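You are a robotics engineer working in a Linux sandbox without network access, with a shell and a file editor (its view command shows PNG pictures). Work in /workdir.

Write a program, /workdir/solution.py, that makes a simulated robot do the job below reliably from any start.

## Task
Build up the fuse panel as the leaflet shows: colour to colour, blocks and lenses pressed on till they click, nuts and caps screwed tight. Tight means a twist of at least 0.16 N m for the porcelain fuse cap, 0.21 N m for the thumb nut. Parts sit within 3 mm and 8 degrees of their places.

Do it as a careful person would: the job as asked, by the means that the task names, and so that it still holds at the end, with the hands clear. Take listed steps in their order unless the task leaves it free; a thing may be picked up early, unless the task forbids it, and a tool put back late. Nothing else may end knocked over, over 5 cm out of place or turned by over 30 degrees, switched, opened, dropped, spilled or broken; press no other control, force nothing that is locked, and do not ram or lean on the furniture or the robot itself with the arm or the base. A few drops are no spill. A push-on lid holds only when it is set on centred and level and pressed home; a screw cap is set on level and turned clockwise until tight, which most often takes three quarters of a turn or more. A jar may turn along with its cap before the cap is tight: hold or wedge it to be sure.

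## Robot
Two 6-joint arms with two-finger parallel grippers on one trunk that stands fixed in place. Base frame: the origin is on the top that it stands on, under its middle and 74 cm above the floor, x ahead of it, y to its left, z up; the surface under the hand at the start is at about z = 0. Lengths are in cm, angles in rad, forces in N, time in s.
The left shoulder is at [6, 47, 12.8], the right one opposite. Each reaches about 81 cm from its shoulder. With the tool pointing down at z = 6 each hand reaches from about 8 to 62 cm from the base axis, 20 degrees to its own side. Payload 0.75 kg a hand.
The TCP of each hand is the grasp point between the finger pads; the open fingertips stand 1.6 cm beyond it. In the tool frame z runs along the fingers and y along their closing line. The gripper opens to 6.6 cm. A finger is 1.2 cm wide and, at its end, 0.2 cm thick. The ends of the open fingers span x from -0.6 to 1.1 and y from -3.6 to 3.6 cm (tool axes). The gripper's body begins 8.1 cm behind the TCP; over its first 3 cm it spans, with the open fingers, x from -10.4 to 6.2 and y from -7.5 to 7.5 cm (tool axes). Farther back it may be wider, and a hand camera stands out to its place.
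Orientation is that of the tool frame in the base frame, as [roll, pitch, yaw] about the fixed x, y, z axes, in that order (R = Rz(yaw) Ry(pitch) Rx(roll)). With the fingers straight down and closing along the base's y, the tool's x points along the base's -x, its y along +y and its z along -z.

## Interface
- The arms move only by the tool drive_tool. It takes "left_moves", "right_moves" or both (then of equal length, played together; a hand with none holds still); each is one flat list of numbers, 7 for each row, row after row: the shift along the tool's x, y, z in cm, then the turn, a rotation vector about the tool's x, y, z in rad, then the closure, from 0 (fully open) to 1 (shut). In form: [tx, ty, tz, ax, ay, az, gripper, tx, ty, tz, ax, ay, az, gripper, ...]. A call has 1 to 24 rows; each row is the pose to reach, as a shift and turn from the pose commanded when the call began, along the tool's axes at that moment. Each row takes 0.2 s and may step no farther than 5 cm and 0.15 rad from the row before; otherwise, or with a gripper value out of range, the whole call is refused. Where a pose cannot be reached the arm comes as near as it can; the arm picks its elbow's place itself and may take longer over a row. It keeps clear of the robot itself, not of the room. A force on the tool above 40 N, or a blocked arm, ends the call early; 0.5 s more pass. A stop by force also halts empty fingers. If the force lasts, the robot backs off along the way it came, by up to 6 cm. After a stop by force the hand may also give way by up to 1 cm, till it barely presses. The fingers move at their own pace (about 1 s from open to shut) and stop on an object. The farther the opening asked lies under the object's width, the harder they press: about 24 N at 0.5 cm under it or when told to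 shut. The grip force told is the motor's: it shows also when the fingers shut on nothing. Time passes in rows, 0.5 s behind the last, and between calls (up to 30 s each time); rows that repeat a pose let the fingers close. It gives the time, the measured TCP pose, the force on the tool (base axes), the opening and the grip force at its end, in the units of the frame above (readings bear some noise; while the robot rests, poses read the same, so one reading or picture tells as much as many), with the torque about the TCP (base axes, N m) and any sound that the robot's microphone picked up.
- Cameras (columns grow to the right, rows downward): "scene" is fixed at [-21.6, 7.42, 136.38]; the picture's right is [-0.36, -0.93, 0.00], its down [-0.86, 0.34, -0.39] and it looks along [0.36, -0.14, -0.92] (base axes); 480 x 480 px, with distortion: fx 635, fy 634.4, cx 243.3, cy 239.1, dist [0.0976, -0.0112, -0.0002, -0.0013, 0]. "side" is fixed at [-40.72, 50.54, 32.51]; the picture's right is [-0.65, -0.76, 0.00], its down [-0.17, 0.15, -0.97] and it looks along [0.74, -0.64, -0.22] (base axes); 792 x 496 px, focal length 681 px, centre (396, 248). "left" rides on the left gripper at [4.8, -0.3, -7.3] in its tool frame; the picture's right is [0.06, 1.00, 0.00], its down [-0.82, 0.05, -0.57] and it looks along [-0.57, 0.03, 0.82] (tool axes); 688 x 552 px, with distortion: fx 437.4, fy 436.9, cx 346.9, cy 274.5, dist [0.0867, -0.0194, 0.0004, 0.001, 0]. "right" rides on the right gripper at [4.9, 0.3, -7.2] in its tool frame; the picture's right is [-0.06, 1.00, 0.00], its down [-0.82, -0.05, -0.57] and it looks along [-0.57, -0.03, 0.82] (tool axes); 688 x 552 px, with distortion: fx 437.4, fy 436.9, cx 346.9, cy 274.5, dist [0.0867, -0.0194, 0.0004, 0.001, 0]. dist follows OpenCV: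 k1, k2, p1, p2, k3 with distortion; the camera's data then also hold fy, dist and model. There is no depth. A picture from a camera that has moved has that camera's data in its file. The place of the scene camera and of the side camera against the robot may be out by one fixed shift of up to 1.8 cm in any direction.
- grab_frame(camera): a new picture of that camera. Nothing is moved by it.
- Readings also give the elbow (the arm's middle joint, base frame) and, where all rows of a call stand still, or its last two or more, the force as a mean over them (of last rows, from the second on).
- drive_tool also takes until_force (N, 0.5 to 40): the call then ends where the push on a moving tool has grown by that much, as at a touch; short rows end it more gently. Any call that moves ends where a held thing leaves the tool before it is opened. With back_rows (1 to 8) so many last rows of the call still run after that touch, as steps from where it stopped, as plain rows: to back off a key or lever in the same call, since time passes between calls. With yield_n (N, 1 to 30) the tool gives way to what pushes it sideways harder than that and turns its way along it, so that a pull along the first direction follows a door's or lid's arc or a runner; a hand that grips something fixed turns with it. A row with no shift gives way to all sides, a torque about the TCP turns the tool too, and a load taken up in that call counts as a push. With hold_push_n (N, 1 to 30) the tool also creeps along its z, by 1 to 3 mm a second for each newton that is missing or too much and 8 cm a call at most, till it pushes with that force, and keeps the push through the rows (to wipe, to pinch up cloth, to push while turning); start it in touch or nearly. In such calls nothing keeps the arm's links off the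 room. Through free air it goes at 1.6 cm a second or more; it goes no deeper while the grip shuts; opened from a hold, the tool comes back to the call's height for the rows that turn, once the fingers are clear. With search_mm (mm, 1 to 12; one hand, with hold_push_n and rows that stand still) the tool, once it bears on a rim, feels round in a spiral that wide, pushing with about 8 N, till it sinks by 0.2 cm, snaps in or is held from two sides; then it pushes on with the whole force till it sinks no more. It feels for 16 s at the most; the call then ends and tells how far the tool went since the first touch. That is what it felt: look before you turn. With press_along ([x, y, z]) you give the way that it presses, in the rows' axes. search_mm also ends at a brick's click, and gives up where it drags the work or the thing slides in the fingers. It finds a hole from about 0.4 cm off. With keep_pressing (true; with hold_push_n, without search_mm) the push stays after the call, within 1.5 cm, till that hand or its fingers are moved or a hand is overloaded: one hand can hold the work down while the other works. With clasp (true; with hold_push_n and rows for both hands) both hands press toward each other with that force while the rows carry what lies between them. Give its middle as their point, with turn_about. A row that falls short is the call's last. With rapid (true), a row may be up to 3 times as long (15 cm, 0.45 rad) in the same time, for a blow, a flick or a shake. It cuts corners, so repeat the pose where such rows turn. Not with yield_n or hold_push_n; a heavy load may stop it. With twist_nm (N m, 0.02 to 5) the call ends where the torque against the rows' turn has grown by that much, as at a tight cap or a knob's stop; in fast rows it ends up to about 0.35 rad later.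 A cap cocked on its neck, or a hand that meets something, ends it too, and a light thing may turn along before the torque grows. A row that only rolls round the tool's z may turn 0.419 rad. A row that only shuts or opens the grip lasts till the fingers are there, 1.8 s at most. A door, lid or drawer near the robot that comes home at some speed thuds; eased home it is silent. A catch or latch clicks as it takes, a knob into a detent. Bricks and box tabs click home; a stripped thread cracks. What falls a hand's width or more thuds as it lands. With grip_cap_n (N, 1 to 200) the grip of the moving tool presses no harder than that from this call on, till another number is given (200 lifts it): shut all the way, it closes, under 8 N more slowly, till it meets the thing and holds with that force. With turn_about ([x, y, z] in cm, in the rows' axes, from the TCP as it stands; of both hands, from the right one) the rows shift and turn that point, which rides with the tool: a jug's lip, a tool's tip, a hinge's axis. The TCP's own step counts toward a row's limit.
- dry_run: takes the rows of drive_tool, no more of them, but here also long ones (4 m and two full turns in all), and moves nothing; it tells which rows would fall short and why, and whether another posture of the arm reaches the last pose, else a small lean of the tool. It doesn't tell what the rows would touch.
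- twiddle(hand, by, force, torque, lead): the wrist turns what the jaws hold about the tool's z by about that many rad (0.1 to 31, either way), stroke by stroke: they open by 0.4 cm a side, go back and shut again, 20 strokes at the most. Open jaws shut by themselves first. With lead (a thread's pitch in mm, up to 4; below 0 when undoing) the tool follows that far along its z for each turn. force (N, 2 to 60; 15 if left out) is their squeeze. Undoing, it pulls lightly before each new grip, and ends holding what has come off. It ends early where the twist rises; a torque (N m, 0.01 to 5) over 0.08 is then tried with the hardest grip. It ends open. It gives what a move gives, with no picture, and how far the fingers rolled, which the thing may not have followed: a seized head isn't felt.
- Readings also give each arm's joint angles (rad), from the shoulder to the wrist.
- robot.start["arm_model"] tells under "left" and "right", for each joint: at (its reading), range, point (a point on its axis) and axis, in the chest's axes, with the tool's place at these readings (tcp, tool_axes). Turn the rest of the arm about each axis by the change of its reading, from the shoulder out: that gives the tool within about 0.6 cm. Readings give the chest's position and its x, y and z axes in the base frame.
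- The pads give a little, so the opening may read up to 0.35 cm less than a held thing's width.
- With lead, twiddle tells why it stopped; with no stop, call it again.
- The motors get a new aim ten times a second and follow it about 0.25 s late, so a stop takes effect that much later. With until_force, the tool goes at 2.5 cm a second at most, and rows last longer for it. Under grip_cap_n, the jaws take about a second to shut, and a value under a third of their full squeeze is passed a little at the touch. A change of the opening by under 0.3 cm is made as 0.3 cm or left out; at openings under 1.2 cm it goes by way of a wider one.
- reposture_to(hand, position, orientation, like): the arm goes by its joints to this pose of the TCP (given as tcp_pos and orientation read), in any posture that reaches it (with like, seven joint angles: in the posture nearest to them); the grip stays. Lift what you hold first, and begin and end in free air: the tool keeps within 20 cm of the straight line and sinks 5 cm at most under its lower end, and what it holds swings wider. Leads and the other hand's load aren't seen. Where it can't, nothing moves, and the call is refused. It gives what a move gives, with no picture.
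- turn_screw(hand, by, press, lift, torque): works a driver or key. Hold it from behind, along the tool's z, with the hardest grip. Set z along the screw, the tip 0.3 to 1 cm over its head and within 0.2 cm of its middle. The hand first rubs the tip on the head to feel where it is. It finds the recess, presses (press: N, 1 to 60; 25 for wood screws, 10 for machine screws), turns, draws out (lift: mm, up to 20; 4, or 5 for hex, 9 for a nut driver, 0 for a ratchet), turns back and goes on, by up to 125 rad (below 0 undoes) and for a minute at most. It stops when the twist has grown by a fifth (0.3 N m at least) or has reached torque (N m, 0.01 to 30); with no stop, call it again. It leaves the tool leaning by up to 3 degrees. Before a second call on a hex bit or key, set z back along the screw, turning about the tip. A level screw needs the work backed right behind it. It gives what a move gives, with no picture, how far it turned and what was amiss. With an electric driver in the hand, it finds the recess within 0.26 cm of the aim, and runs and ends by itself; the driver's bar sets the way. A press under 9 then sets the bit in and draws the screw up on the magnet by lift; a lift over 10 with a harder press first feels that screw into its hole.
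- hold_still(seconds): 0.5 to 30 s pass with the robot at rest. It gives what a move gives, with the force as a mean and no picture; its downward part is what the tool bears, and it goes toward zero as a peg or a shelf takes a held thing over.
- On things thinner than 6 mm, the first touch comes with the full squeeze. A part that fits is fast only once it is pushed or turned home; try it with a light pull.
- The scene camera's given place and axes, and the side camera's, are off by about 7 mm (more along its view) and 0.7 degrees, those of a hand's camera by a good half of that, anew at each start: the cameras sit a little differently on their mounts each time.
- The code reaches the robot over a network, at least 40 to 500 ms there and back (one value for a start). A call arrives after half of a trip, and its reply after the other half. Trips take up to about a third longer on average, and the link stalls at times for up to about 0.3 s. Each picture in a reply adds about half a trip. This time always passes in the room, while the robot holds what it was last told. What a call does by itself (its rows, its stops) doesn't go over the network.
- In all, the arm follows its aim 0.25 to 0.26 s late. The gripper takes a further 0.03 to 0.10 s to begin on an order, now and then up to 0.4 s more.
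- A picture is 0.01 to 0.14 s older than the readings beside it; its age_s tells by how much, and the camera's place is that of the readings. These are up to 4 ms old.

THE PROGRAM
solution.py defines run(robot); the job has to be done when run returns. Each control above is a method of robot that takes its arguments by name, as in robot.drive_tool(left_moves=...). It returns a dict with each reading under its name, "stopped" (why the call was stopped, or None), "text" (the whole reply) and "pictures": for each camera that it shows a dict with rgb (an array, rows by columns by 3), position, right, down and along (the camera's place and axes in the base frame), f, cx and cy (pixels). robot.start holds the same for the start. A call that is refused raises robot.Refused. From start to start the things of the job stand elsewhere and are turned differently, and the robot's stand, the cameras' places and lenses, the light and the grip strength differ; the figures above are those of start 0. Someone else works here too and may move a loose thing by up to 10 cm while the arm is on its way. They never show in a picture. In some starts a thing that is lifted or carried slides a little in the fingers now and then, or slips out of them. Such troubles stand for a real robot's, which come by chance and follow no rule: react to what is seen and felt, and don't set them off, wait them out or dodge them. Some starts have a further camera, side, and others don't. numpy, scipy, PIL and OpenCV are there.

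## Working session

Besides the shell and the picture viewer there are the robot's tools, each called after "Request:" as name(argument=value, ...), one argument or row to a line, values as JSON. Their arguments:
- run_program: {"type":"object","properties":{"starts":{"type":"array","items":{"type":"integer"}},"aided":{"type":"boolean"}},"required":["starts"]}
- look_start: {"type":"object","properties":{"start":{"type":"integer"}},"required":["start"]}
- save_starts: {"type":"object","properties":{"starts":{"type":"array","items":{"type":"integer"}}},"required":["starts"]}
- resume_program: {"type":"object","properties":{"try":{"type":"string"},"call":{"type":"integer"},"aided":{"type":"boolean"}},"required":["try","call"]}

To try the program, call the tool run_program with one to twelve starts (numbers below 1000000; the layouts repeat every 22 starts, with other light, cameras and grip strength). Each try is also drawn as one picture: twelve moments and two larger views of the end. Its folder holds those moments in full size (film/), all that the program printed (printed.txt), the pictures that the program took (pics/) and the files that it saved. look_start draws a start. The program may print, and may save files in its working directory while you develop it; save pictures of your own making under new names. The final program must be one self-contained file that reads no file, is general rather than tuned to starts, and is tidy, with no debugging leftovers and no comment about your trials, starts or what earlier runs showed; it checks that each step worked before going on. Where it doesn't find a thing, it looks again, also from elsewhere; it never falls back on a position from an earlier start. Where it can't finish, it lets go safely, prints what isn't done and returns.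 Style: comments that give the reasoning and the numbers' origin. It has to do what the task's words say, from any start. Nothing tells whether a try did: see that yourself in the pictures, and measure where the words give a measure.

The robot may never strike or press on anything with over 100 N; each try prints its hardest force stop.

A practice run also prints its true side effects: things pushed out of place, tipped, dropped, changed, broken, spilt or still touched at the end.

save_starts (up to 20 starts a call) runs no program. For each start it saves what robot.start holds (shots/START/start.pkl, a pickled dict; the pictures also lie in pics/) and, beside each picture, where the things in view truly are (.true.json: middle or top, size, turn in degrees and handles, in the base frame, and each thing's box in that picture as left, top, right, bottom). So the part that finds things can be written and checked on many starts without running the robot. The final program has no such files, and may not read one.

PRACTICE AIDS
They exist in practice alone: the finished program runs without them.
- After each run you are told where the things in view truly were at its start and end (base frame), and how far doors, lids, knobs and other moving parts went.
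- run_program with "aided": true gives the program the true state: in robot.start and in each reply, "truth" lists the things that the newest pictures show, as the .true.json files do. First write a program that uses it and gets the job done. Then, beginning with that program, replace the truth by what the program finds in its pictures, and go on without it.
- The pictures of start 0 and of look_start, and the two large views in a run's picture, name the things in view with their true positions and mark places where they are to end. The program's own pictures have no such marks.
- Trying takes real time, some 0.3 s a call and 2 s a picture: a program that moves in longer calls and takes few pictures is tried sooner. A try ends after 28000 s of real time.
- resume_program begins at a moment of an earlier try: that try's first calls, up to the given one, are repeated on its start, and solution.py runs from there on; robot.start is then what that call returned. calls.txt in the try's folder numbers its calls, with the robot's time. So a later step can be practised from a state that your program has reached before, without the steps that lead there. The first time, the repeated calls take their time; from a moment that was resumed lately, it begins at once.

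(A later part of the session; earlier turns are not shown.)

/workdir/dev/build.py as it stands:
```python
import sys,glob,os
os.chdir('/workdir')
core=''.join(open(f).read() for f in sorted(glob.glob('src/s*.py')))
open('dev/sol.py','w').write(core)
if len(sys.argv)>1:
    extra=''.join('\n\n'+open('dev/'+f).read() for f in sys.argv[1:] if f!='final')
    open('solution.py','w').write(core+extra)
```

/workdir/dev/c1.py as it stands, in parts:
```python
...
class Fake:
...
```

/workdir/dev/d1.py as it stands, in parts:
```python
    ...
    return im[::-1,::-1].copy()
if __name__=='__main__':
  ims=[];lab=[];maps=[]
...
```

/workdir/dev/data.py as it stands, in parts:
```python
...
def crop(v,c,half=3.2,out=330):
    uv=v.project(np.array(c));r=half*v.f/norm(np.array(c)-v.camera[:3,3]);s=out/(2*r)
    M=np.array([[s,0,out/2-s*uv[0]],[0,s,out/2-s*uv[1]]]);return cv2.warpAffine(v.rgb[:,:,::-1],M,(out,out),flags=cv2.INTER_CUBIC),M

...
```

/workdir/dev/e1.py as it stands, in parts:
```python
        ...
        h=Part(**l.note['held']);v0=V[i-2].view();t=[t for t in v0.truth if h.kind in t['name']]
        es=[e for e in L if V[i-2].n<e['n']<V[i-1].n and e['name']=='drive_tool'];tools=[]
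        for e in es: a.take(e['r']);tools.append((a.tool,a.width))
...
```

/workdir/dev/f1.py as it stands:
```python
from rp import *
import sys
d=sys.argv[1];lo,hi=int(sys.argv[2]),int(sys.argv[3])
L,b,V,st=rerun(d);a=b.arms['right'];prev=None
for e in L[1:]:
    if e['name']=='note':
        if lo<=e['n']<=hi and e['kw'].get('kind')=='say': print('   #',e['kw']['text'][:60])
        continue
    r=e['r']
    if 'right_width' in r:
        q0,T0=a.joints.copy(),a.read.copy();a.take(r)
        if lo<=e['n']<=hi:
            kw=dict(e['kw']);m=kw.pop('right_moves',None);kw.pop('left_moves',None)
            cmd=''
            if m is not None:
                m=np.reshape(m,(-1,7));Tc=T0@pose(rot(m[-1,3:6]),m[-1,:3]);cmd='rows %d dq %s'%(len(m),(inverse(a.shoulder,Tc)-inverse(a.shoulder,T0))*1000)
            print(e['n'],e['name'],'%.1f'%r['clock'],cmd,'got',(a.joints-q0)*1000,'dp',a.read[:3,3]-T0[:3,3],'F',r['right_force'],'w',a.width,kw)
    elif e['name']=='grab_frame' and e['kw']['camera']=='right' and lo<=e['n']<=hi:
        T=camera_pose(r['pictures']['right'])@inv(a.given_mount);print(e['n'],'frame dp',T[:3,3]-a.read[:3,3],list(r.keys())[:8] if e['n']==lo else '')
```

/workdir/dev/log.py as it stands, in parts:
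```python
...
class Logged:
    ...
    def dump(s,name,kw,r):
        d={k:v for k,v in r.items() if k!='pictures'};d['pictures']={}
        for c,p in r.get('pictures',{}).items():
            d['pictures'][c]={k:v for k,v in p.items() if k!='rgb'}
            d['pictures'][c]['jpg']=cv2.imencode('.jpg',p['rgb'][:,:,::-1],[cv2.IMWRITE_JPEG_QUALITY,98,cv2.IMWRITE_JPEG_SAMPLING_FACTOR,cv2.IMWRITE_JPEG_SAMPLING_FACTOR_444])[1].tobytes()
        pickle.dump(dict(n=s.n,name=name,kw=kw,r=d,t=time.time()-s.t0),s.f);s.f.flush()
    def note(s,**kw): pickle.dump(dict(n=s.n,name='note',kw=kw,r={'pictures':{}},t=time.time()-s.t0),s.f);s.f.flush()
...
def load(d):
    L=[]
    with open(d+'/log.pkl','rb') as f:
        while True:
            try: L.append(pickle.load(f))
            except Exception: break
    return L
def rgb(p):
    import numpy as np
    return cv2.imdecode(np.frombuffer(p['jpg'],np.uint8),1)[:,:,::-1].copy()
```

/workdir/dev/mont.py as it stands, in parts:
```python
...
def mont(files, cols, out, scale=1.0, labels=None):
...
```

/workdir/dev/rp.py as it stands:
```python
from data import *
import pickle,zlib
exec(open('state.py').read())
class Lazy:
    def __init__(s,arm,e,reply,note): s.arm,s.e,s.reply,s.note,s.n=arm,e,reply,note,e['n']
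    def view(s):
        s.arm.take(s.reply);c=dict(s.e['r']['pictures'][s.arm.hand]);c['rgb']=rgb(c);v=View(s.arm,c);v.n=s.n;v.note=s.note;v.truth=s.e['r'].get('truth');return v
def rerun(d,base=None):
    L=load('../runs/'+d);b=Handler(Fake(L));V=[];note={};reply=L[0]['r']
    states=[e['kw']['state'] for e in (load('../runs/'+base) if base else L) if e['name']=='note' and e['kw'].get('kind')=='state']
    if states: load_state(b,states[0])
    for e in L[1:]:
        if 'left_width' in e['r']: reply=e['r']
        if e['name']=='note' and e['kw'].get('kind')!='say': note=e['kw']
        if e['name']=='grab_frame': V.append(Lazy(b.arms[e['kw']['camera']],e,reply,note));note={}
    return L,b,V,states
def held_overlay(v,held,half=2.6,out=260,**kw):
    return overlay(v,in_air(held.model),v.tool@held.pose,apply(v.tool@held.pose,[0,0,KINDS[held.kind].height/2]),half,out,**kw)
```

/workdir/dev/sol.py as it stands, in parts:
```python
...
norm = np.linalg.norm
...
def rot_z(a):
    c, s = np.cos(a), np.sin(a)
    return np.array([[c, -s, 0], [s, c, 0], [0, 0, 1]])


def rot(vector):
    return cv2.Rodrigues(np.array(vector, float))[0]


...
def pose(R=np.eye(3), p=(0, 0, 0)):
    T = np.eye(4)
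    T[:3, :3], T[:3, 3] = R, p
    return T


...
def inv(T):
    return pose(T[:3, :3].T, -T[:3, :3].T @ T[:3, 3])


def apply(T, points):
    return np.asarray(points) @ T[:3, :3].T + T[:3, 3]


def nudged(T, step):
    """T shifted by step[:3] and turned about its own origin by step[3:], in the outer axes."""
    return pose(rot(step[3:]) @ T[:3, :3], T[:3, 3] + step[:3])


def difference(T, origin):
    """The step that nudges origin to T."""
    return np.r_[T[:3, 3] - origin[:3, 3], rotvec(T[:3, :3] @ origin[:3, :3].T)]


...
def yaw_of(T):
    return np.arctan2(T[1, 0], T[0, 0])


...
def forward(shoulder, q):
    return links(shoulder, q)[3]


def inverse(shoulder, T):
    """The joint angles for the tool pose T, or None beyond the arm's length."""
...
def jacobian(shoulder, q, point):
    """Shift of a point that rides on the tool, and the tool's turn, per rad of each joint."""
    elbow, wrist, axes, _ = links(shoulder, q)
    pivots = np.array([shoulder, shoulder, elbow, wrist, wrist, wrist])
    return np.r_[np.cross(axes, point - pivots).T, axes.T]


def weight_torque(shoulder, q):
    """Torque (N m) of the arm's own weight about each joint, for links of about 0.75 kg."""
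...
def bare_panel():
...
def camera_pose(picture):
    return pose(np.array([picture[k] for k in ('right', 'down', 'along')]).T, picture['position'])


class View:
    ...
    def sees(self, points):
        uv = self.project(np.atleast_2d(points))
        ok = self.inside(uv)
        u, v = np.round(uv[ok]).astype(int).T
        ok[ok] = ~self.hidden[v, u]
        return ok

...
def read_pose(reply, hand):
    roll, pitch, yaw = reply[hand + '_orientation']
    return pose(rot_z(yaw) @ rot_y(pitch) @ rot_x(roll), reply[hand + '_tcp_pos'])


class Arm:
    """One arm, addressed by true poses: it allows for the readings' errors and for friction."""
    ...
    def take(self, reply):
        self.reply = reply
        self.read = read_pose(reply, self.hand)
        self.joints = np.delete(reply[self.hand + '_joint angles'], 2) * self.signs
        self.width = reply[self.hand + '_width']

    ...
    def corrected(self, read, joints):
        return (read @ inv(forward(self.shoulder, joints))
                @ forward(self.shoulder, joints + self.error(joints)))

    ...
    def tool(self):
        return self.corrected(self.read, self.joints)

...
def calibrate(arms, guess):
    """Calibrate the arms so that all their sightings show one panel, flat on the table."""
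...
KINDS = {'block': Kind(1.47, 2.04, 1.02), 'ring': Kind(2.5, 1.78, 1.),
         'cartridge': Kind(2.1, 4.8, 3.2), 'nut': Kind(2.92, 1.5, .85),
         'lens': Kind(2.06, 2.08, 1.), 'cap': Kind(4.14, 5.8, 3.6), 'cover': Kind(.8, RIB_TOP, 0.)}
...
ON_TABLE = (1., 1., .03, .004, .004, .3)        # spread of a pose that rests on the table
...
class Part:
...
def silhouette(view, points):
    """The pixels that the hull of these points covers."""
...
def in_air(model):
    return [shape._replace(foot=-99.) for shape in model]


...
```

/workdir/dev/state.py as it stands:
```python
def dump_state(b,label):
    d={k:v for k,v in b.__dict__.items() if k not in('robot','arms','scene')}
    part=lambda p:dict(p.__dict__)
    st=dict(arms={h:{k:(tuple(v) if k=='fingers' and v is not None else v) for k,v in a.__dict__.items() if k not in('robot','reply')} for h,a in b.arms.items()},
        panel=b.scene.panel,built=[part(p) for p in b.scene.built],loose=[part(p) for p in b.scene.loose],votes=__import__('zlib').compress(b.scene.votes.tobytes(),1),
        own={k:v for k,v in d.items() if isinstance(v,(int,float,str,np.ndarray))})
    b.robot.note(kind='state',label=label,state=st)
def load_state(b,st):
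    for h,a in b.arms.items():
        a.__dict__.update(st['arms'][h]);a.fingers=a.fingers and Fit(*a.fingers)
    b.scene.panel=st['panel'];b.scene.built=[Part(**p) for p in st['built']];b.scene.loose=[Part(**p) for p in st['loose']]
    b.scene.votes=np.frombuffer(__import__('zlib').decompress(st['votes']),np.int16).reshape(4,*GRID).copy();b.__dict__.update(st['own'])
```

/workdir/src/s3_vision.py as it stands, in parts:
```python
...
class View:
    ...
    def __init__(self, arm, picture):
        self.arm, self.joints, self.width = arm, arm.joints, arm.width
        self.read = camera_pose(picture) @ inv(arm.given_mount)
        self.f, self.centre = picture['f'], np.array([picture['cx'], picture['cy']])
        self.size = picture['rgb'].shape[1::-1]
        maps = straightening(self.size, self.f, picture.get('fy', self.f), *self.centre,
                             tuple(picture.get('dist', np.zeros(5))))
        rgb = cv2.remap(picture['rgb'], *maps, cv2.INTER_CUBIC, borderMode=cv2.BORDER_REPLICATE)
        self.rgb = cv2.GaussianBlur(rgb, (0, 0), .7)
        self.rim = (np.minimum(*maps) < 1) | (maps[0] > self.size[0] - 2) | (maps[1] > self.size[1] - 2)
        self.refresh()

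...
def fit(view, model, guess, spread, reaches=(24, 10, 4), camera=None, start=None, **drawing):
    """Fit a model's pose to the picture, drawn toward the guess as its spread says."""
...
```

```bash
cd /workdir/dev; cat > f2.py <<'E'
from rp import *
import sys
for d in sys.argv[1:]:
  L=load('../runs/'+d)
  for h in('right','left'):
    a=Arm(Fake(L),h);D=[]
    for e in L[1:]:
        r=e['r']
        if 'right_width' in r: a.take(r)
        elif e['name']=='grab_frame' and e['kw']['camera']==h: D.append((a.read,camera_pose(r['pictures'][h]),forward(a.shoulder,a.joints),a.joints,r['pictures'][h].get('age_s')))
    E=np.array([difference(c@inv(a.given_mount),t) for t,c,f,q,_ in D]);print(d,h,len(D),'raw',E.mean(0)*[10,10,10,1e3,1e3,1e3],E.std(0)*[10,10,10,1e3,1e3,1e3])
    E=np.array([difference(f,t) for t,c,f,q,_ in D]);print('   fk-read',E.mean(0)*[10,10,10,1e3,1e3,1e3],E.std(0)*[10,10,10,1e3,1e3,1e3])
    for name,k in(('read',0),('fk',2)):
        def res(x): return np.concatenate([difference(nudged(np.eye(4),x[:6])@s[k]@nudged(a.given_mount,x[6:]),s[1])*[1,1,1,10,10,10] for s in D])
        x=least_squares(res,np.zeros(12)).x;print('   ',name,'A',x[:6]*[10,10,10,1e3,1e3,1e3],'M',x[6:]*[10,10,10,1e3,1e3,1e3],'res',res(x).reshape(-1,6).std(0)*[10,10,10,100,100,100])
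print(L[5]['name'],L[5]['r'].keys())
E
python3 f2.py 006_start12 006_start0
```

```text
006_start12 right 136 raw [-0.27 -0.9   0.05 -0.66 -1.11  1.  ] [0.83 0.73 0.4  1.26 1.35 1.23]
   fk-read [-0.05 -0.02 -0.04 -0.21  0.32  0.79] [0.24 0.25 0.3  1.17 1.14 1.06]
    read A [ 0.19 -1.11 -0.25  0.41 -0.22 -0.25] M [ 0.13  1.17 -0.4   0.93  0.91 -1.27] res [0.21 0.22 0.36 1.02 1.21 1.26]
    fk A [ 0.25 -1.21 -0.23  0.02 -0.41 -0.2 ] M [ 0.1   1.28 -0.22  0.65 -0.01 -0.41] res [0.25 0.25 0.42 1.18 1.28 1.25]
006_start12 left 55 raw [-0.35  0.31 -0.06  1.13 -0.72  0.03] [0.44 0.55 0.51 1.53 1.66 1.07]
   fk-read [-0.02  0.    0.02  0.36  0.19 -1.06] [0.35 0.23 0.32 1.09 0.98 0.99]
    read A [ 0.07  0.5   0.57 -0.21 -0.38  0.1 ] M [ 0.01 -0.79  0.63 -0.6   1.92  0.18] res [0.18 0.27 0.45 1.11 1.11 1.04]
    fk A [ 0.02  0.65  0.72  0.12 -0.28 -0.25] M [ 0.03 -0.84  0.85 -0.6   1.11 -1.21] res [0.36 0.31 0.53 1.55 0.93 1.21]
006_start0 right 128 raw [-0.03  0.85  0.02 -0.37 -0.81  0.27] [0.59 0.61 0.34 1.16 1.07 0.91]
   fk-read [ 0.01  0.01 -0.04 -0.37  0.25  0.89] [0.28 0.26 0.32 1.21 1.05 0.99]
    read A [-0.53  0.84 -0.26  0.44 -0.26 -0.12] M [-0.61 -0.73 -0.4   0.9   1.05 -0.27] res [0.2  0.2  0.32 0.85 0.87 0.88]
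    fk A [-0.61  0.71 -0.24  0.25 -0.25  0.13] M [-0.64 -0.68 -0.36  0.89  0.15  0.93] res [0.28 0.25 0.4  1.13 1.05 1.07]
006_start0 left 52 raw [ 0.36 -0.2  -0.28  0.48 -0.37  0.04] [0.34 0.36 0.3  1.21 1.12 1.09]
   fk-read [-0.11  0.05 -0.08  0.3   0.38 -0.85] [0.3  0.22 0.33 1.17 0.91 1.13]
    read A [ 0.37 -0.34  0.48 -0.43 -0.39 -0.18] M [ 0.19  0.17  0.81  0.21  1.06 -0.13] res [0.24 0.19 0.31 1.02 0.95 1.07]
    fk A [ 0.48 -0.42  0.41  0.04 -0.42  0.33] M [ 0.18  0.18  0.75  0.42 -0.02 -0.55] res [0.3  0.23 0.42 1.22 0.99 1.28]
grab_frame dict_keys(['stopped', 'text', 'taken', 'truth', 'pictures'])
```

```bash
cd /workdir; python3 - <<'E'
import re
p='src/s3_vision.py';s=open(p).read()
s=s.replace("""        self.arm, self.joints, self.width = arm, arm.joints, arm.width
        self.read = camera_pose(picture) @ inv(arm.given_mount)
""","""        self.arm, self.read, self.joints, self.width = arm, arm.read, arm.joints, arm.width
""")
open(p,'w').write(s)
E
cd dev; python3 build.py; cat > f3.py <<'E'
# recalibrate from the survey pictures of a run, with tcp-based or camera-based readings
from rp import *
import sys
for d in sys.argv[1:]:
    L,b,V,st=rerun(d);n0=[e['n'] for e in L if e['name']=='note' and e['kw'].get('kind')=='state'][0]
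    out={}
    for mode in('camera','tcp'):
        load_state(b,st[0]);P=b.scene.panel
        for a in b.arms.values():
            new=[]
            for read,joints,assumed,seen,w in a.sightings:
                lz=[z for z in V if z.arm is a and z.n<=n0 and np.allclose(np.delete(z.reply[a.hand+'_joint angles'],2)*a.signs,joints)][0]
                new.append((read if mode=='camera' else read_pose(lz.reply,a.hand),joints,assumed,seen,w))
            a.sightings=new
        P=calibrate(list(b.arms.values()),P);a=b.arms['right']
        E=np.array([difference(assumed@inv(a.corrected(read,j)@a.mount)@P,seen) for read,j,assumed,seen,w in a.sightings])
        print(d,mode,'res',E.std(0)*[10,10,10,57,57,57],'off',np.degrees(a.offset),'flex',a.flex*1e3,'P',P[:3,3],'mount',a.mount[:3,3])
    pickle.dump(({h:(a.offset,a.flex,a.mount) for h,a in b.arms.items()},P),open(f'/tmp/cal_{d}.pkl','wb'))
    b.scene.panel=P;rows=[]
    for z in V:
        if z.note.get('kind') in('hover',) and z.note['held']['kind'] in('block','ring','cartridge'):
            v=z.view();h=Part(**z.note['held']);hid=v.hidden|(cv2.dilate(silhouette(v,apply(v.tool,h.points)).astype(np.uint8),np.ones((9,9),np.uint8))>0)
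            f=fit(v,bare_panel(),P,(.3,.3,.1,.004,.004,.02),(16,8,4),hidden=hid);c=apply(inv(P),v.tool[:3,3])*[1,1,0]+[0,0,4]
            print('   ',h,'%.2f'%f.quality,(apply(f.pose,c)-apply(P,c))*10)
E
python3 f3.py 006_start0 006_start3 006_start6 006_start12
```

```text
006_start0 camera res [0.39 0.47 0.22 0.09 0.12 0.12] off [-0.95 -0.08  0.26  1.86 -2.91  3.68] flex [ 0.   -0.    0.84 -5.36 -5.98  0.  ] P [ 29.33 -14.68   0.01] mount [ 4.64  0.34 -8.05]
006_start0 tcp res [0.31 0.26 0.3  0.11 0.15 0.07] off [-0.52 -0.53  0.29  1.89 -2.68  3.79] flex [ 0.    0.54  0.78 -4.77 -4.89  0.  ] P [ 29.07 -14.6    0.03] mount [ 4.56  0.31 -7.87]
    blue block 0.80 [ 0.82 -0.56  0.26]
    green ring 0.77 [ 0.55 -0.53 -0.06]
    red ring 0.78 [-0.02 -0.69  0.89]
    blue ring 0.84 [-0.42 -0.35  0.66]
    green cartridge 0.82 [ 0.54 -0.46  0.12]
    red cartridge 0.80 [ 0.26 -0.32  0.26]
    blue cartridge 0.84 [-0.29 -0.21  0.59]
006_start3 camera res [0.29 0.28 0.2  0.13 0.15 0.05] off [-0.57  0.05  0.31  1.08 -0.81 -3.1 ] flex [ 0.    0.27  1.06 -3.77 -5.62  0.  ] P [ 16.18 -12.25   0.01] mount [ 5.42 -0.07 -7.06]
006_start3 tcp res [0.28 0.3  0.32 0.12 0.14 0.09] off [-0.39 -0.    0.44  1.04 -0.87 -3.06] flex [ 0.    0.22  0.82 -5.31 -5.9   0.  ] P [ 16.08 -12.34   0.  ] mount [ 5.4  -0.13 -7.08]
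    green ring 0.80 [ 0.38 -0.08 -0.15]
    red ring 0.76 [ 0.01 -0.2   0.56]
    blue ring 0.77 [-0.53 -0.19  0.44]
    green cartridge 0.82 [ 0.41 -0.35 -0.18]
    red cartridge 0.77 [ 0.09 -0.22  0.22]
    blue cartridge 0.80 [-0.53 -0.24  0.17]
006_start6 camera res [0.19 0.18 0.21 0.09 0.07 0.04] off [ 0.41  0.2  -0.07 -1.16  0.24  3.68] flex [ 0.   -0.48  1.22 -5.07 -4.65  0.  ] P [ 23.24 -10.8    0.02] mount [ 4.91  0.06 -7.39]
006_start6 tcp res [0.34 0.29 0.45 0.13 0.11 0.09] off [ 0.5   0.24  0.   -1.11  0.24  3.86] flex [ 0.   -0.61  1.   -5.86 -4.68  0.  ] P [ 23.03 -10.8    0.02] mount [ 5.03  0.02 -7.4 ]
    green block 0.82 [0.81 0.14 0.25]
    green ring 0.82 [0.01 0.12 0.29]
    red ring 0.80 [0.13 0.1  0.32]
    blue ring 0.71 [0.38 0.13 0.1 ]
    green cartridge 0.84 [-0.2   0.14  0.41]
    red cartridge 0.80 [-0.03 -0.1   0.66]
    blue cartridge 0.77 [0.21 0.18 0.05]
006_start12 camera res [0.19 0.21 0.17 0.14 0.08 0.05] off [-0.04 -0.03  0.15 -0.55  0.91 -0.27] flex [ 0.    0.12  1.12 -4.19 -4.89  0.  ] P [ 21.87 -27.44   0.04] mount [ 4.82  0.01 -7.16]
006_start12 tcp res [0.36 0.28 0.25 0.17 0.12 0.08] off [-0.3  -0.07  0.14 -0.6   0.91 -0.53] flex [ 0.    0.24  1.05 -5.64 -4.74  0.  ] P [ 21.94 -27.37   0.04] mount [ 4.82  0.1  -7.17]
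    green block 0.80 [ 0.1  -0.84  1.16]
    green ring 0.74 [ 0.31  0.17 -0.05]
    red ring 0.75 [0.48 0.1  0.56]
    blue ring 0.76 [ 0.03 -0.55 -0.1 ]
    green cartridge 0.78 [0.2  0.18 0.32]
    red cartridge 0.77 [ 0.03 -0.29 -0.28]
    blue cartridge 0.69 [ 0.48 -0.43 -0.19]
```

```bash
cd /workdir/dev; cat >> rp.py <<'E'
def recal(b,d):
    c,P=pickle.load(open(f'/tmp/cal_{d}.pkl','rb'))
    for h,a in b.arms.items(): a.offset,a.flex,a.mount=c[h]
    b.scene.panel=P
E
cat > f4.py <<'E'
from rp import *
ims=[];lab=[]
for d in ['006_start0','006_start3','006_start6','006_start12']:
    L,b,V,st=rerun(d);recal(b,d)
    for i,z in enumerate(V):
        if z.note.get('kind')=='hover' and z.note['held']['kind']=='nut':
            h=Part(**z.note['held'])
            for zz in (V[i-2],V[i-1]):
                v=zz.view();c=apply(v.tool,[0,0,1.2 if zz is V[i-1] else 5.2])
                ims.append(crop(v,c,3,330)[0]);lab.append('%s %d w%.2f'%(d[9:],zz.n,v.width))
mont(ims,4,'../v/m1.png',1,lab)
E
python3 f4.py
```

```text
(no output)
```

View /workdir/v/m1.png

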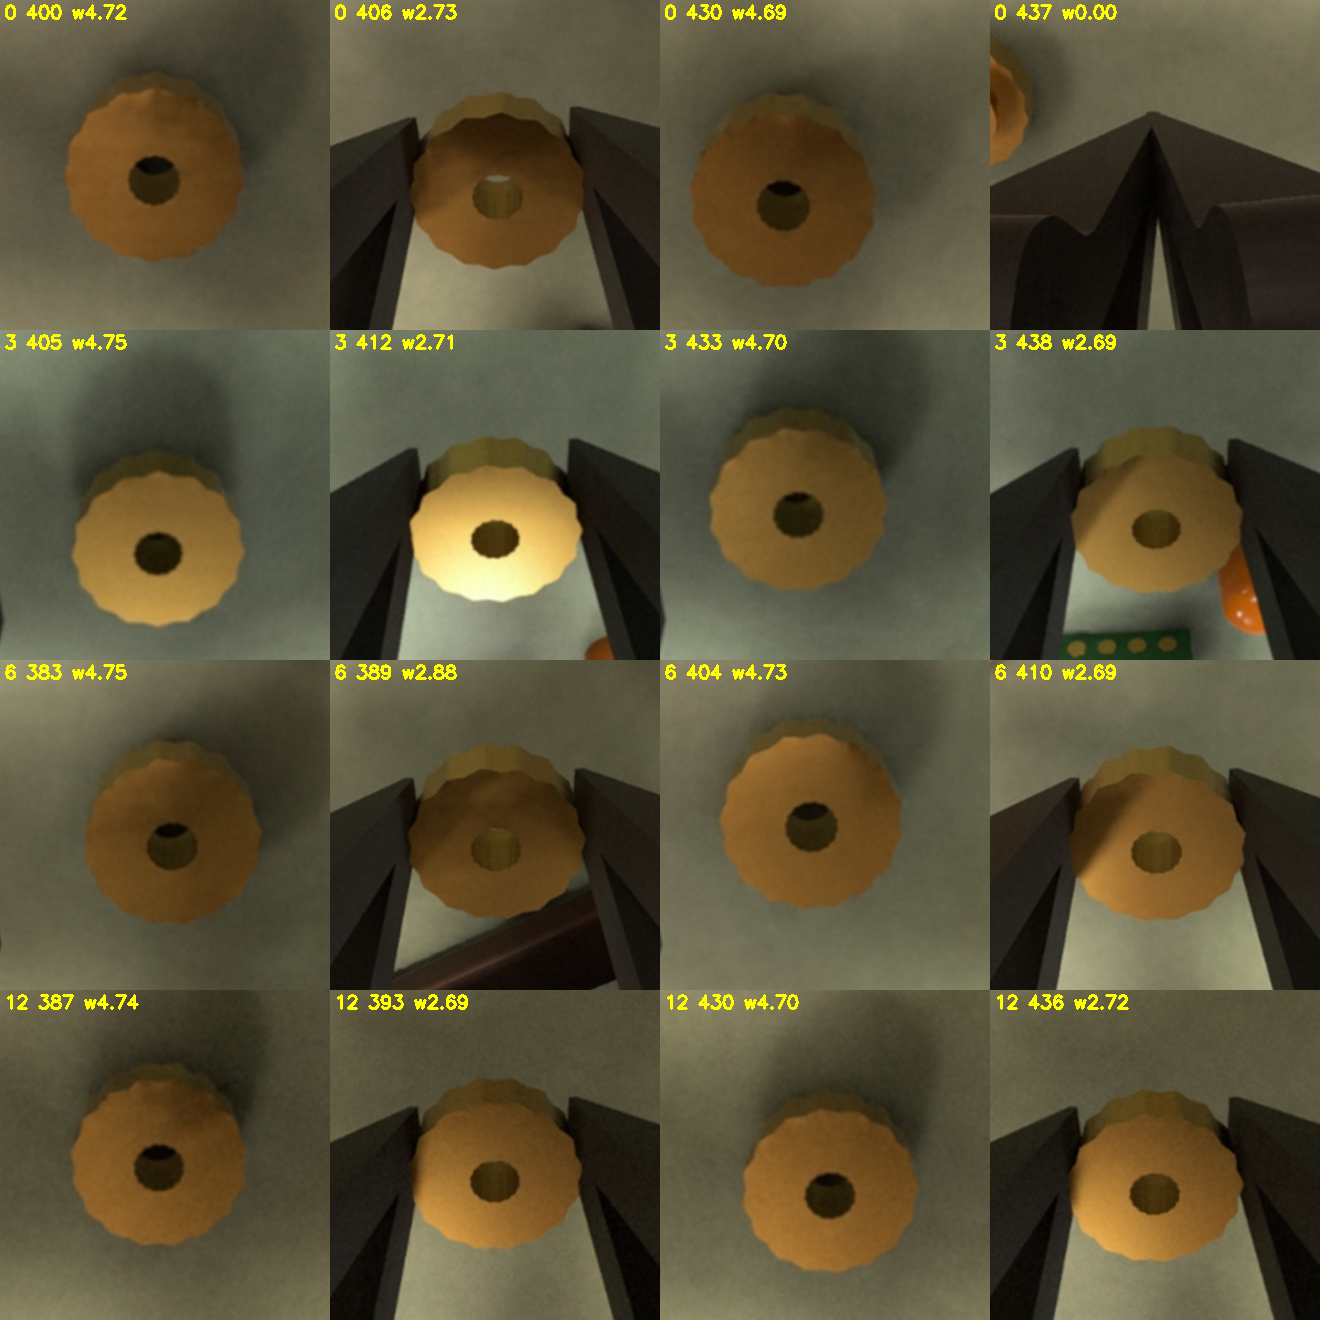

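```bash
cd /workdir/dev; cat > f5.py <<'E'
# pairs of (inspect view, in-hand view) for the build grips
from rp import *
def pairs(runs,cal=True):
  out=[]
  for d in runs:
    L,b,V,st=rerun(d)
    if cal: recal(b,d)
    a=b.arms['right'];R={e['n']:e for e in L if e['name']!='note'}
    for i,z in enumerate(V):
        if z.note.get('kind')=='hover':
            h=Part(**z.note['held']);v0,v1=V[i-2].view(),V[i-1].view()
            if v1.width<.3: continue
            close=[n for n in range(v0.n,v1.n) if R[n]['name']=='drive_tool' and R[n]['kw']['right_moves'][-1]==1][0]
            a.take(R[close]['r']);Tc=a.tool;a.take(R[close-1]['r']);Tb=a.tool
            p=Tc@h.pose;part=replace(h,pose=pose(rot_z(yaw_of(p)),[*p[:2,3],0]))
            out.append((d,h,v0,v1,part,Tb,Tc))
  return out
if __name__=='__main__':
  S=pairs(['006_start0','006_start3','006_start6','006_start12'])
  for kind in KINDS:
    E=[]
    for d,h,v0,v1,part,Tb,Tc in S:
        if h.kind!=kind: continue
        f=fit(v0,part.model,part.pose,ON_TABLE,(24,10,4),spacing=4);g=fit(v0,part.model,f.pose,(1,1,1,.004,.004,.3),(6,4),spacing=4)
        exp=inv(Tc)@f.pose;k=fit(v1,in_air(h.model),exp,(1,1,1,.004,.004,.015),(20,10,4),v1.arm.mount,spacing=4)
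        e=np.r_[10*g.pose[2,3],f.quality,exp[:3,3]*10,10*(k.pose-exp)[:3,3],k.quality,10*(inv(Tc)@Tb)[:3,3],v1.width];E.append(e)
        if kind=='nut': print('    ',e)
    print(kind,len(E),'\n  zfree,q,exp xyz,fit-exp xyz,q,move on closing,w\n',np.mean(E,0),'\n',np.std(E,0))
E
python3 f5.py
```

```text
block 3 
  zfree,q,exp xyz,fit-exp xyz,q,move on closing,w
 [ 1.79  0.65  3.37  0.56 24.68  0.57 -0.59 -0.43  0.57 -0.02 -0.24 -0.26  1.39] 
 [1.08 0.03 0.82 0.97 0.4  0.38 0.89 0.71 0.02 0.38 0.35 0.24 0.01]
ring 12 
  zfree,q,exp xyz,fit-exp xyz,q,move on closing,w
 [-0.9   0.74  3.33  0.5  25.09 -0.62 -0.57  0.76  0.53 -0.27 -0.1  -0.21  2.35] 
 [0.45 0.03 1.66 1.03 2.44 0.66 1.   0.52 0.05 0.91 0.37 1.61 0.02]
cartridge 12 
  zfree,q,exp xyz,fit-exp xyz,q,move on closing,w
 [-0.21  0.71  4.03  0.24 43.75 -0.74 -0.19  1.07  0.62  0.04 -0.04 -0.26  1.95] 
 [0.7  0.04 1.61 0.67 1.17 0.25 0.55 0.46 0.04 0.47 0.55 0.75 0.01]
     [ 0.92  0.72 -2.8   0.32 18.32 -1.71 -0.26  3.02  0.39 -1.29  0.08  0.01  2.73]
     [-1.09  0.79 -1.01  0.21 17.25 -7.24 -0.54  5.91  0.39  0.41  0.01  0.    2.71]
     [-0.48  0.74 -1.02 -0.7  18.29 -5.33  0.43  5.38  0.36 -0.8   0.01 -1.09  2.69]
     [ 1.6   0.55 -0.65  1.54 18.18 -2.36 -1.45  3.58  0.33 -0.16  0.09 -0.3   2.88]
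     [ 0.55  0.72  0.06  1.18 17.51 -3.35 -1.05  3.98  0.39 -0.34  0.6  -0.4   2.69]
     [ 0.29  0.73 -1.11 -0.58 19.52 -2.98  0.14  3.49  0.4  -0.99 -0.18 -0.29  2.69]
     [ 0.15  0.78 -2.35  1.86 17.5  -3.41 -2.37  3.75  0.4  -0.91  0.66 -0.5   2.72]
nut 7 
  zfree,q,exp xyz,fit-exp xyz,q,move on closing,w
 [ 0.28  0.72 -1.27  0.54 18.08 -3.77 -0.73  4.16  0.38 -0.58  0.18 -0.37  2.73] 
 [0.82 0.07 0.91 0.93 0.71 1.76 0.9  0.99 0.03 0.54 0.3  0.34 0.06]
lens 12 
  zfree,q,exp xyz,fit-exp xyz,q,move on closing,w
 [ 1.81  0.58  3.46  0.18 20.27  0.81 -0.2  -0.76  0.75 -0.39  0.1  -0.79  1.96] 
 [1.48 0.13 0.85 1.51 1.79 0.74 1.47 1.14 0.04 0.42 0.76 0.66 0.05]
cap 7 
  zfree,q,exp xyz,fit-exp xyz,q,move on closing,w
 [-0.06  0.7   0.94  0.18 50.43 -0.28 -0.29 -0.06  0.63  0.1  -0.42 -0.61  4.05] 
 [0.43 0.02 1.44 0.78 1.43 0.95 0.68 0.26 0.03 1.12 0.52 1.82 0.04]
cover 4 
  zfree,q,exp xyz,fit-exp xyz,q,move on closing,w
 [  0.02   0.85   3.85 -10.14  19.85  -0.47  -1.83   0.18   0.82   0.39  -1.45  -0.4    0.85] 
 [0.96 0.02 1.18 1.37 1.07 0.63 1.32 0.21 0.02 0.81 1.02 0.7  0.02]
```

```bash
cd /workdir/dev; cat > f6.py <<'E'
from f5 import *
S=pairs(['006_start0','006_start3','006_start6','006_start12'])
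ims=[]
for kind,n in (('nut',4),('ring',4),('lens',4),('cartridge',4)):
  for d,h,v0,v1,part,Tb,Tc in [s for s in S if s[1].kind==kind][::(2 if kind=='nut' else 3)][:n]:
    f=fit(v0,part.model,part.pose,ON_TABLE,(24,10,4),spacing=4);exp=inv(Tc)@f.pose;exp[1,3]=0
    ims.append(held_overlay(v1,replace(h,pose=exp),2.2 if kind!='cartridge' else 3,330))
mont(ims,4,'../v/m1.png')
E
python3 f6.py
```

```text
(no output)
```

View /workdir/v/m1.png

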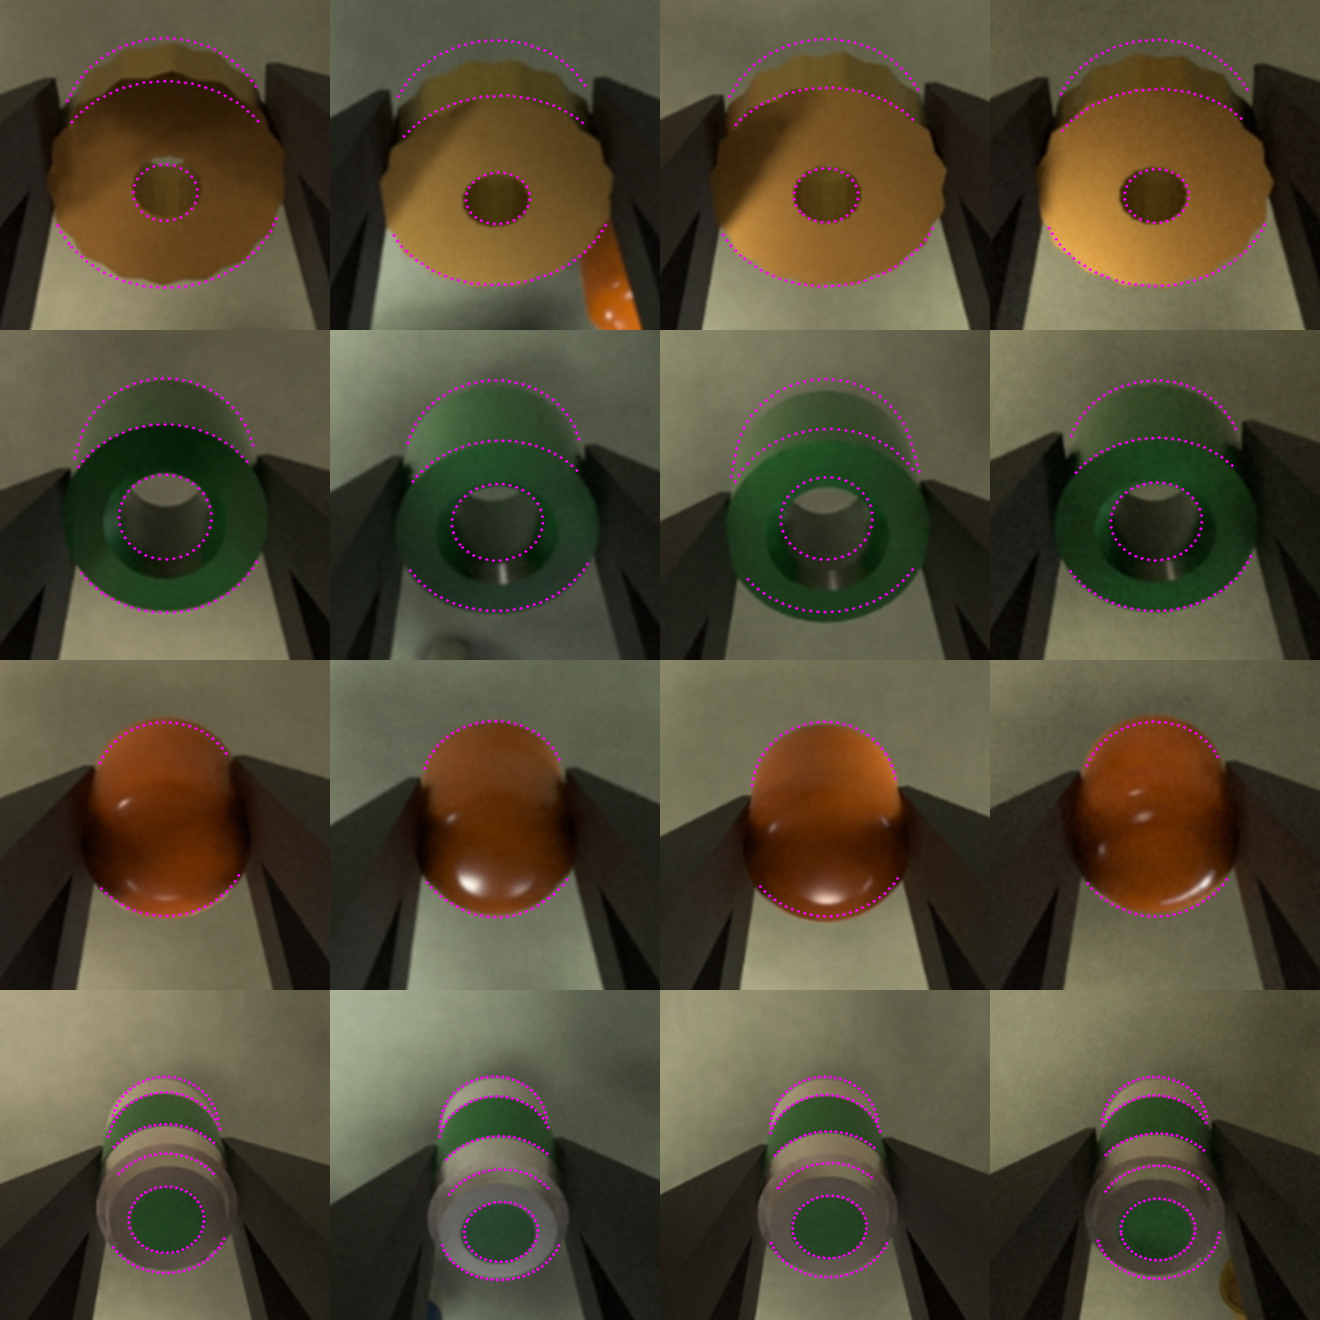

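```bash
cd /workdir/dev; cat > f7.py <<'E'
from rp import *
ims=[]
L,b,V,st=rerun('006_start0');recal(b,'006_start0')
for z in V:
    if z.n in(437,): ims.append(z.view().rgb[:,:,::-1])
import json,glob
# far, low views of nuts
nuts=[p for p in b.scene.loose if p.kind=='nut'];c=[]
for z in V[:48]:
    v=z.view()
    for p in nuts:
        s=v.camera[:3,3]-p.waist
        if v.sees(p.points).all(): c.append((s[2]/norm(s)+norm(s)*.01,z.n,crop(v,p.waist,2.2,276)[0]))
c.sort(key=lambda t:t[0]);m=np.vstack([np.hstack([x[2] for x in c[:2]]),np.hstack([x[2] for x in c[2:4]])]);ims.append(m)
mont(ims,2,'../v/m1.png')
E
python3 f7.py; python3 -c "
import json;d=json.load(open('/workdir/shots/0/pics/000_scene.true.json')) if 0 else None" ; ls ../shots/0 ../shots/0/pics | head -20
```

```text
../shots/0:
pics
start.pkl

../shots/0/pics:
000_left.json
000_left.png
000_left.true.json
000_right.json
000_right.png
000_right.true.json
000_scene.json
000_scene.png
000_scene.true.json
000_side.json
000_side.png
000_side.true.json
```

View /workdir/v/m1.png

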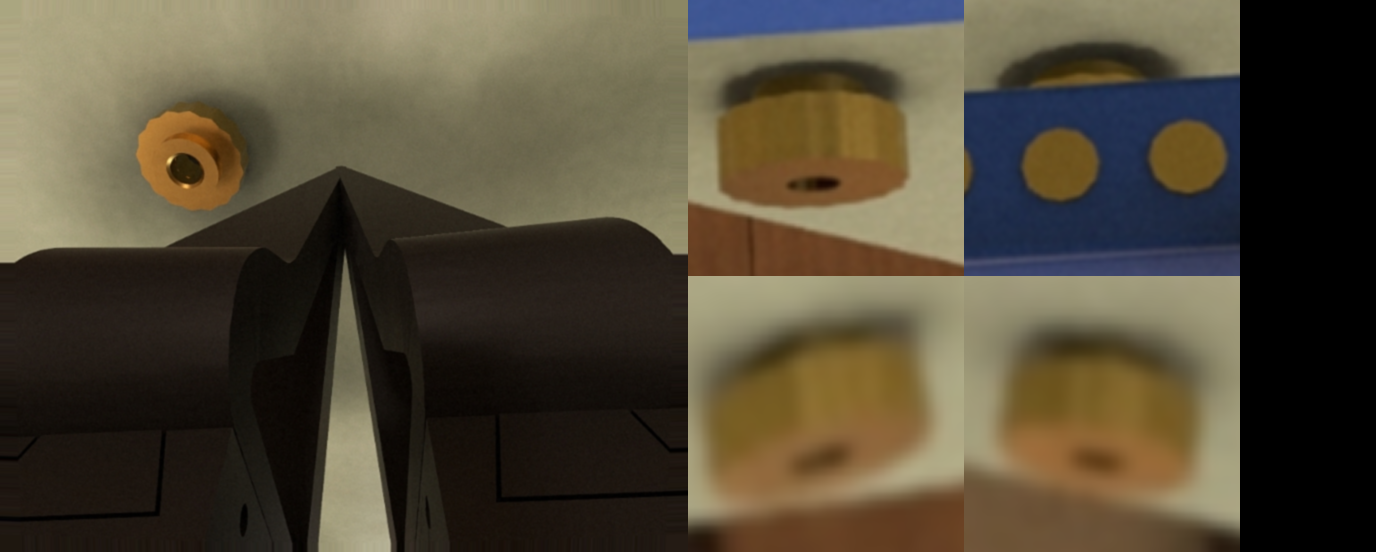

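```bash
cd /workdir/dev; python3 f1.py 006_start0 428 438 | cut -c1-230; python3 - <<'E'
from log import load
for d in ['006_start0','006_start3','006_start6','006_start12']:
    for e in load('../runs/'+d):
        s=e['r'].get('stopped')
        if s and e['name']=='drive_tool': print(d,e['n'],s[:200])
E
```

```text
428 drive_tool 812.8 rows 20 dq [ -942.65  -477.02   256.32    59.87   162.87 -3280.37] got [ -951.  -485.   279.    72.   162. -3278.] dp [ 14.22 -34.71  12.24] F [-4.9, -0.4, -1.8] w 4.69 {}
429 drive_tool 816.1 rows 13 dq [ -348.35   167.81   335.89    19.1   -500.47 -1246.24] got [ -351.   161.   323.    26.  -496. -1248.] dp [  0.76 -11.71 -15.03] F [1.1, 0.6, 2.9] w 4.69 {}
430 frame dp [ 0.04  0.09 -0.02] 
431 drive_tool 818.1 rows 3 dq [ 34.06  58.62  10.94 -38.87 -79.42  34.73] got [ 31.  66.   9. -35. -76.  25.] dp [ 0.73  0.49 -2.63] F [2.0, -1.1, 1.1] w 4.69 {}
432 drive_tool 819.2 rows 2 dq [-10.93  17.35  14.85   5.53 -38.29 -14.15] got [  0.  14.  17.   4. -44.  -5.] dp [ 0.06  0.04 -0.95] F [0.1, 0.5, 2.5] w 4.69 {}
433 drive_tool 820.1 rows 1 dq [ -8.08   2.33 -17.96  -4.31   7.47  13.91] got [-3.  2. -3. -4.  5.  3.] dp [ 0.01 -0.22  0.  ] F [-4.8, 0.9, 0.2] w 4.69 {}
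434 drive_tool 821.0 rows 1 dq [-0.   -0.    0.   -8.82  6.39  9.49] got [-4.  0. -2. -3.  0.  5.] dp [-0.02 -0.21  0.02] F [-2.8, 1.3, 1.3] w 4.69 {}
435 drive_tool 822.1 rows 1 dq [0. 0. 0. 0. 0. 0.] got [-1.  2.  0. -6. 11.  4.] dp [-0.15 -0.06 -0.01] F [-4.8, 0.6, -0.6] w 2.9 {}
436 drive_tool 824.1 rows 3 dq [ -0.39 -84.94 -40.27  14.28  97.62 -25.8 ] got [  1. -69. -40.  13.  94. -11.] dp [0.2  0.14 3.49] F [-0.3, 0.8, 0.4] w 0.0 {}
437 frame dp [ 0.02  0.11 -0.01] 
438 drive_tool 828.2 rows 15 dq [1003.26 -299.57  266.17    9.46   52.78 1330.18] got [1004. -303.  269.   -9.   49. 1339.] dp [-18.07  25.38   3.04] F [1.2, -0.6, 2.5] w 0.0 {}
006_start0 436 stopped in row 3 (right hand): the held thing left the tool; the commanded pose is now the measured one
006_start0 444 stopped in row 3 (right hand): the force on the tool passed its limit at 49 N (the readings are from after the stop); the commanded pose is now the measured one
006_start0 469 stopped in row 4 (right hand): the force on the tool passed its limit at 44 N (the readings are from after the stop); the commanded pose is now the measured one
006_start0 493 stopped in row 3 (right hand): the force on the tool passed its limit at 42 N (the readings are from after the stop); the commanded pose is now the measured one
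006_start0 519 stopped in row 1 (right hand): the force on the tool passed its limit at 40 N (the readings are from after the stop); the commanded pose is now the measured one
006_start0 522 stopped in row 4 (right hand): the force on the tool passed its limit at 48 N (the readings are from after the stop); the commanded pose is now the measured one
006_start3 530 stopped in row 5 (right hand): the force on the tool passed its limit at 42 N (the readings are from after the stop); the commanded pose is now the measured one
```

```bash
cd /workdir/dev; cat > g1.py <<'E'
from rp import *
import sys
def track(d,h='right'):
    L=load('../runs/'+d);a=Arm(Fake(L),h);C=a.read.copy();out=[]
    def tau(a):
        r=a.reply;J=jacobian(a.shoulder,a.joints,a.read[:3,3]);J[:3]/=100
        return J.T@np.r_[r[h+'_force'],r[h+'_torque']]
    for e in L[1:]:
        r=e['r']
        if 'right_width' not in r: continue
        a.take(r);kw=e['kw']
        if e['name']!='drive_tool' or 'hold_push_n' in kw or r['stopped']: break
        if h+'_moves' not in kw: continue
        m=np.reshape(kw[h+'_moves'],(-1,7))[-1];C=C@pose(rot(m[3:6]),m[:3])
        out.append((e['n'],inverse(a.shoulder,C)-inverse(a.shoulder,a.read),tau(a),weight_torque(a.shoulder,a.joints),a.joints))
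    return out
if __name__=='__main__':
  for d in sys.argv[1:]:
    o=track(d);lead=np.array([x[1] for x in o]);t=np.array([x[2] for x in o]);g=np.array([x[3] for x in o]);print(d,len(o))
    for j in range(6):
        A=np.c_[t[:,j],np.ones(len(o)),g[:,j]];c=np.linalg.lstsq(A,lead[:,j],rcond=None)[0]
        print(j,'lead std %.1f mrad, tau mean %.3f std %.3f'%(lead[:,j].std()*1e3,t[:,j].mean(),t[:,j].std()),'coef',c*1e3,'res %.1f'%((A@c-lead[:,j]).std()*1e3))
E
python3 g1.py 006_start0 006_start3 006_start6 006_start12
```

```text
006_start0 54
0 lead std 6.8 mrad, tau mean 0.052 std 0.310 coef [-11.57  -0.26   0.  ] res 5.8
1 lead std 9.6 mrad, tau mean -0.033 std 0.662 coef [-6.03  6.65 -2.19] res 7.6
2 lead std 9.2 mrad, tau mean -0.082 std 1.234 coef [-5.44 12.26 -4.02] res 5.5
3 lead std 7.8 mrad, tau mean 0.009 std 0.205 coef [ 10.62   5.77 -19.6 ] res 6.9
4 lead std 5.3 mrad, tau mean 0.010 std 0.711 coef [-0.21 -0.79  3.46] res 5.3
5 lead std 9.3 mrad, tau mean 0.012 std 0.070 coef [-94.45  -0.96   0.  ] res 6.6
006_start3 193
0 lead std 5.2 mrad, tau mean -0.011 std 0.252 coef [-7.37 -0.07  0.  ] res 4.8
1 lead std 12.3 mrad, tau mean -0.336 std 1.587 coef [-4.69  4.73 -2.4 ] res 8.6
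2 lead std 9.5 mrad, tau mean -0.187 std 1.466 coef [-4.18  6.99 -1.26] res 7.2
3 lead std 9.3 mrad, tau mean -0.002 std 0.128 coef [-10.91   6.47  -0.89] res 9.2
4 lead std 6.1 mrad, tau mean 0.100 std 0.762 coef [-1.79 -1.51 -7.18] res 5.9
5 lead std 6.5 mrad, tau mean -0.004 std 0.054 coef [-77.61  -1.82   0.  ] res 4.9
006_start6 69
0 lead std 6.9 mrad, tau mean -0.015 std 0.255 coef [-10.18  -2.68   0.  ] res 6.4
1 lead std 8.1 mrad, tau mean -0.028 std 0.638 coef [-6.18 -3.34  0.53] res 7.1
2 lead std 8.3 mrad, tau mean -0.112 std 1.144 coef [-5.75 17.05 -6.59] res 4.3
3 lead std 11.2 mrad, tau mean 0.022 std 0.163 coef [ 9.22 10.81 23.21] res 10.7
4 lead std 4.4 mrad, tau mean -0.039 std 0.659 coef [0.61 2.13 7.91] res 4.2
5 lead std 11.5 mrad, tau mean 0.006 std 0.062 coef [-88.67  -6.49   0.  ] res 10.0
006_start12 69
0 lead std 6.9 mrad, tau mean -0.000 std 0.272 coef [-13.33  -1.04   0.  ] res 5.8
1 lead std 11.7 mrad, tau mean -0.024 std 0.596 coef [-9.88  4.44 -2.1 ] res 9.1
2 lead std 9.1 mrad, tau mean -0.178 std 1.061 coef [-5.5  12.76 -4.3 ] res 6.5
3 lead std 8.0 mrad, tau mean 0.005 std 0.160 coef [ 10.95  -2.43 -19.2 ] res 7.2
4 lead std 5.3 mrad, tau mean -0.076 std 0.685 coef [ 0.17 -2.54  5.7 ] res 5.2
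5 lead std 9.0 mrad, tau mean -0.001 std 0.066 coef [-92.65   0.24  -0.  ] res 6.6
```

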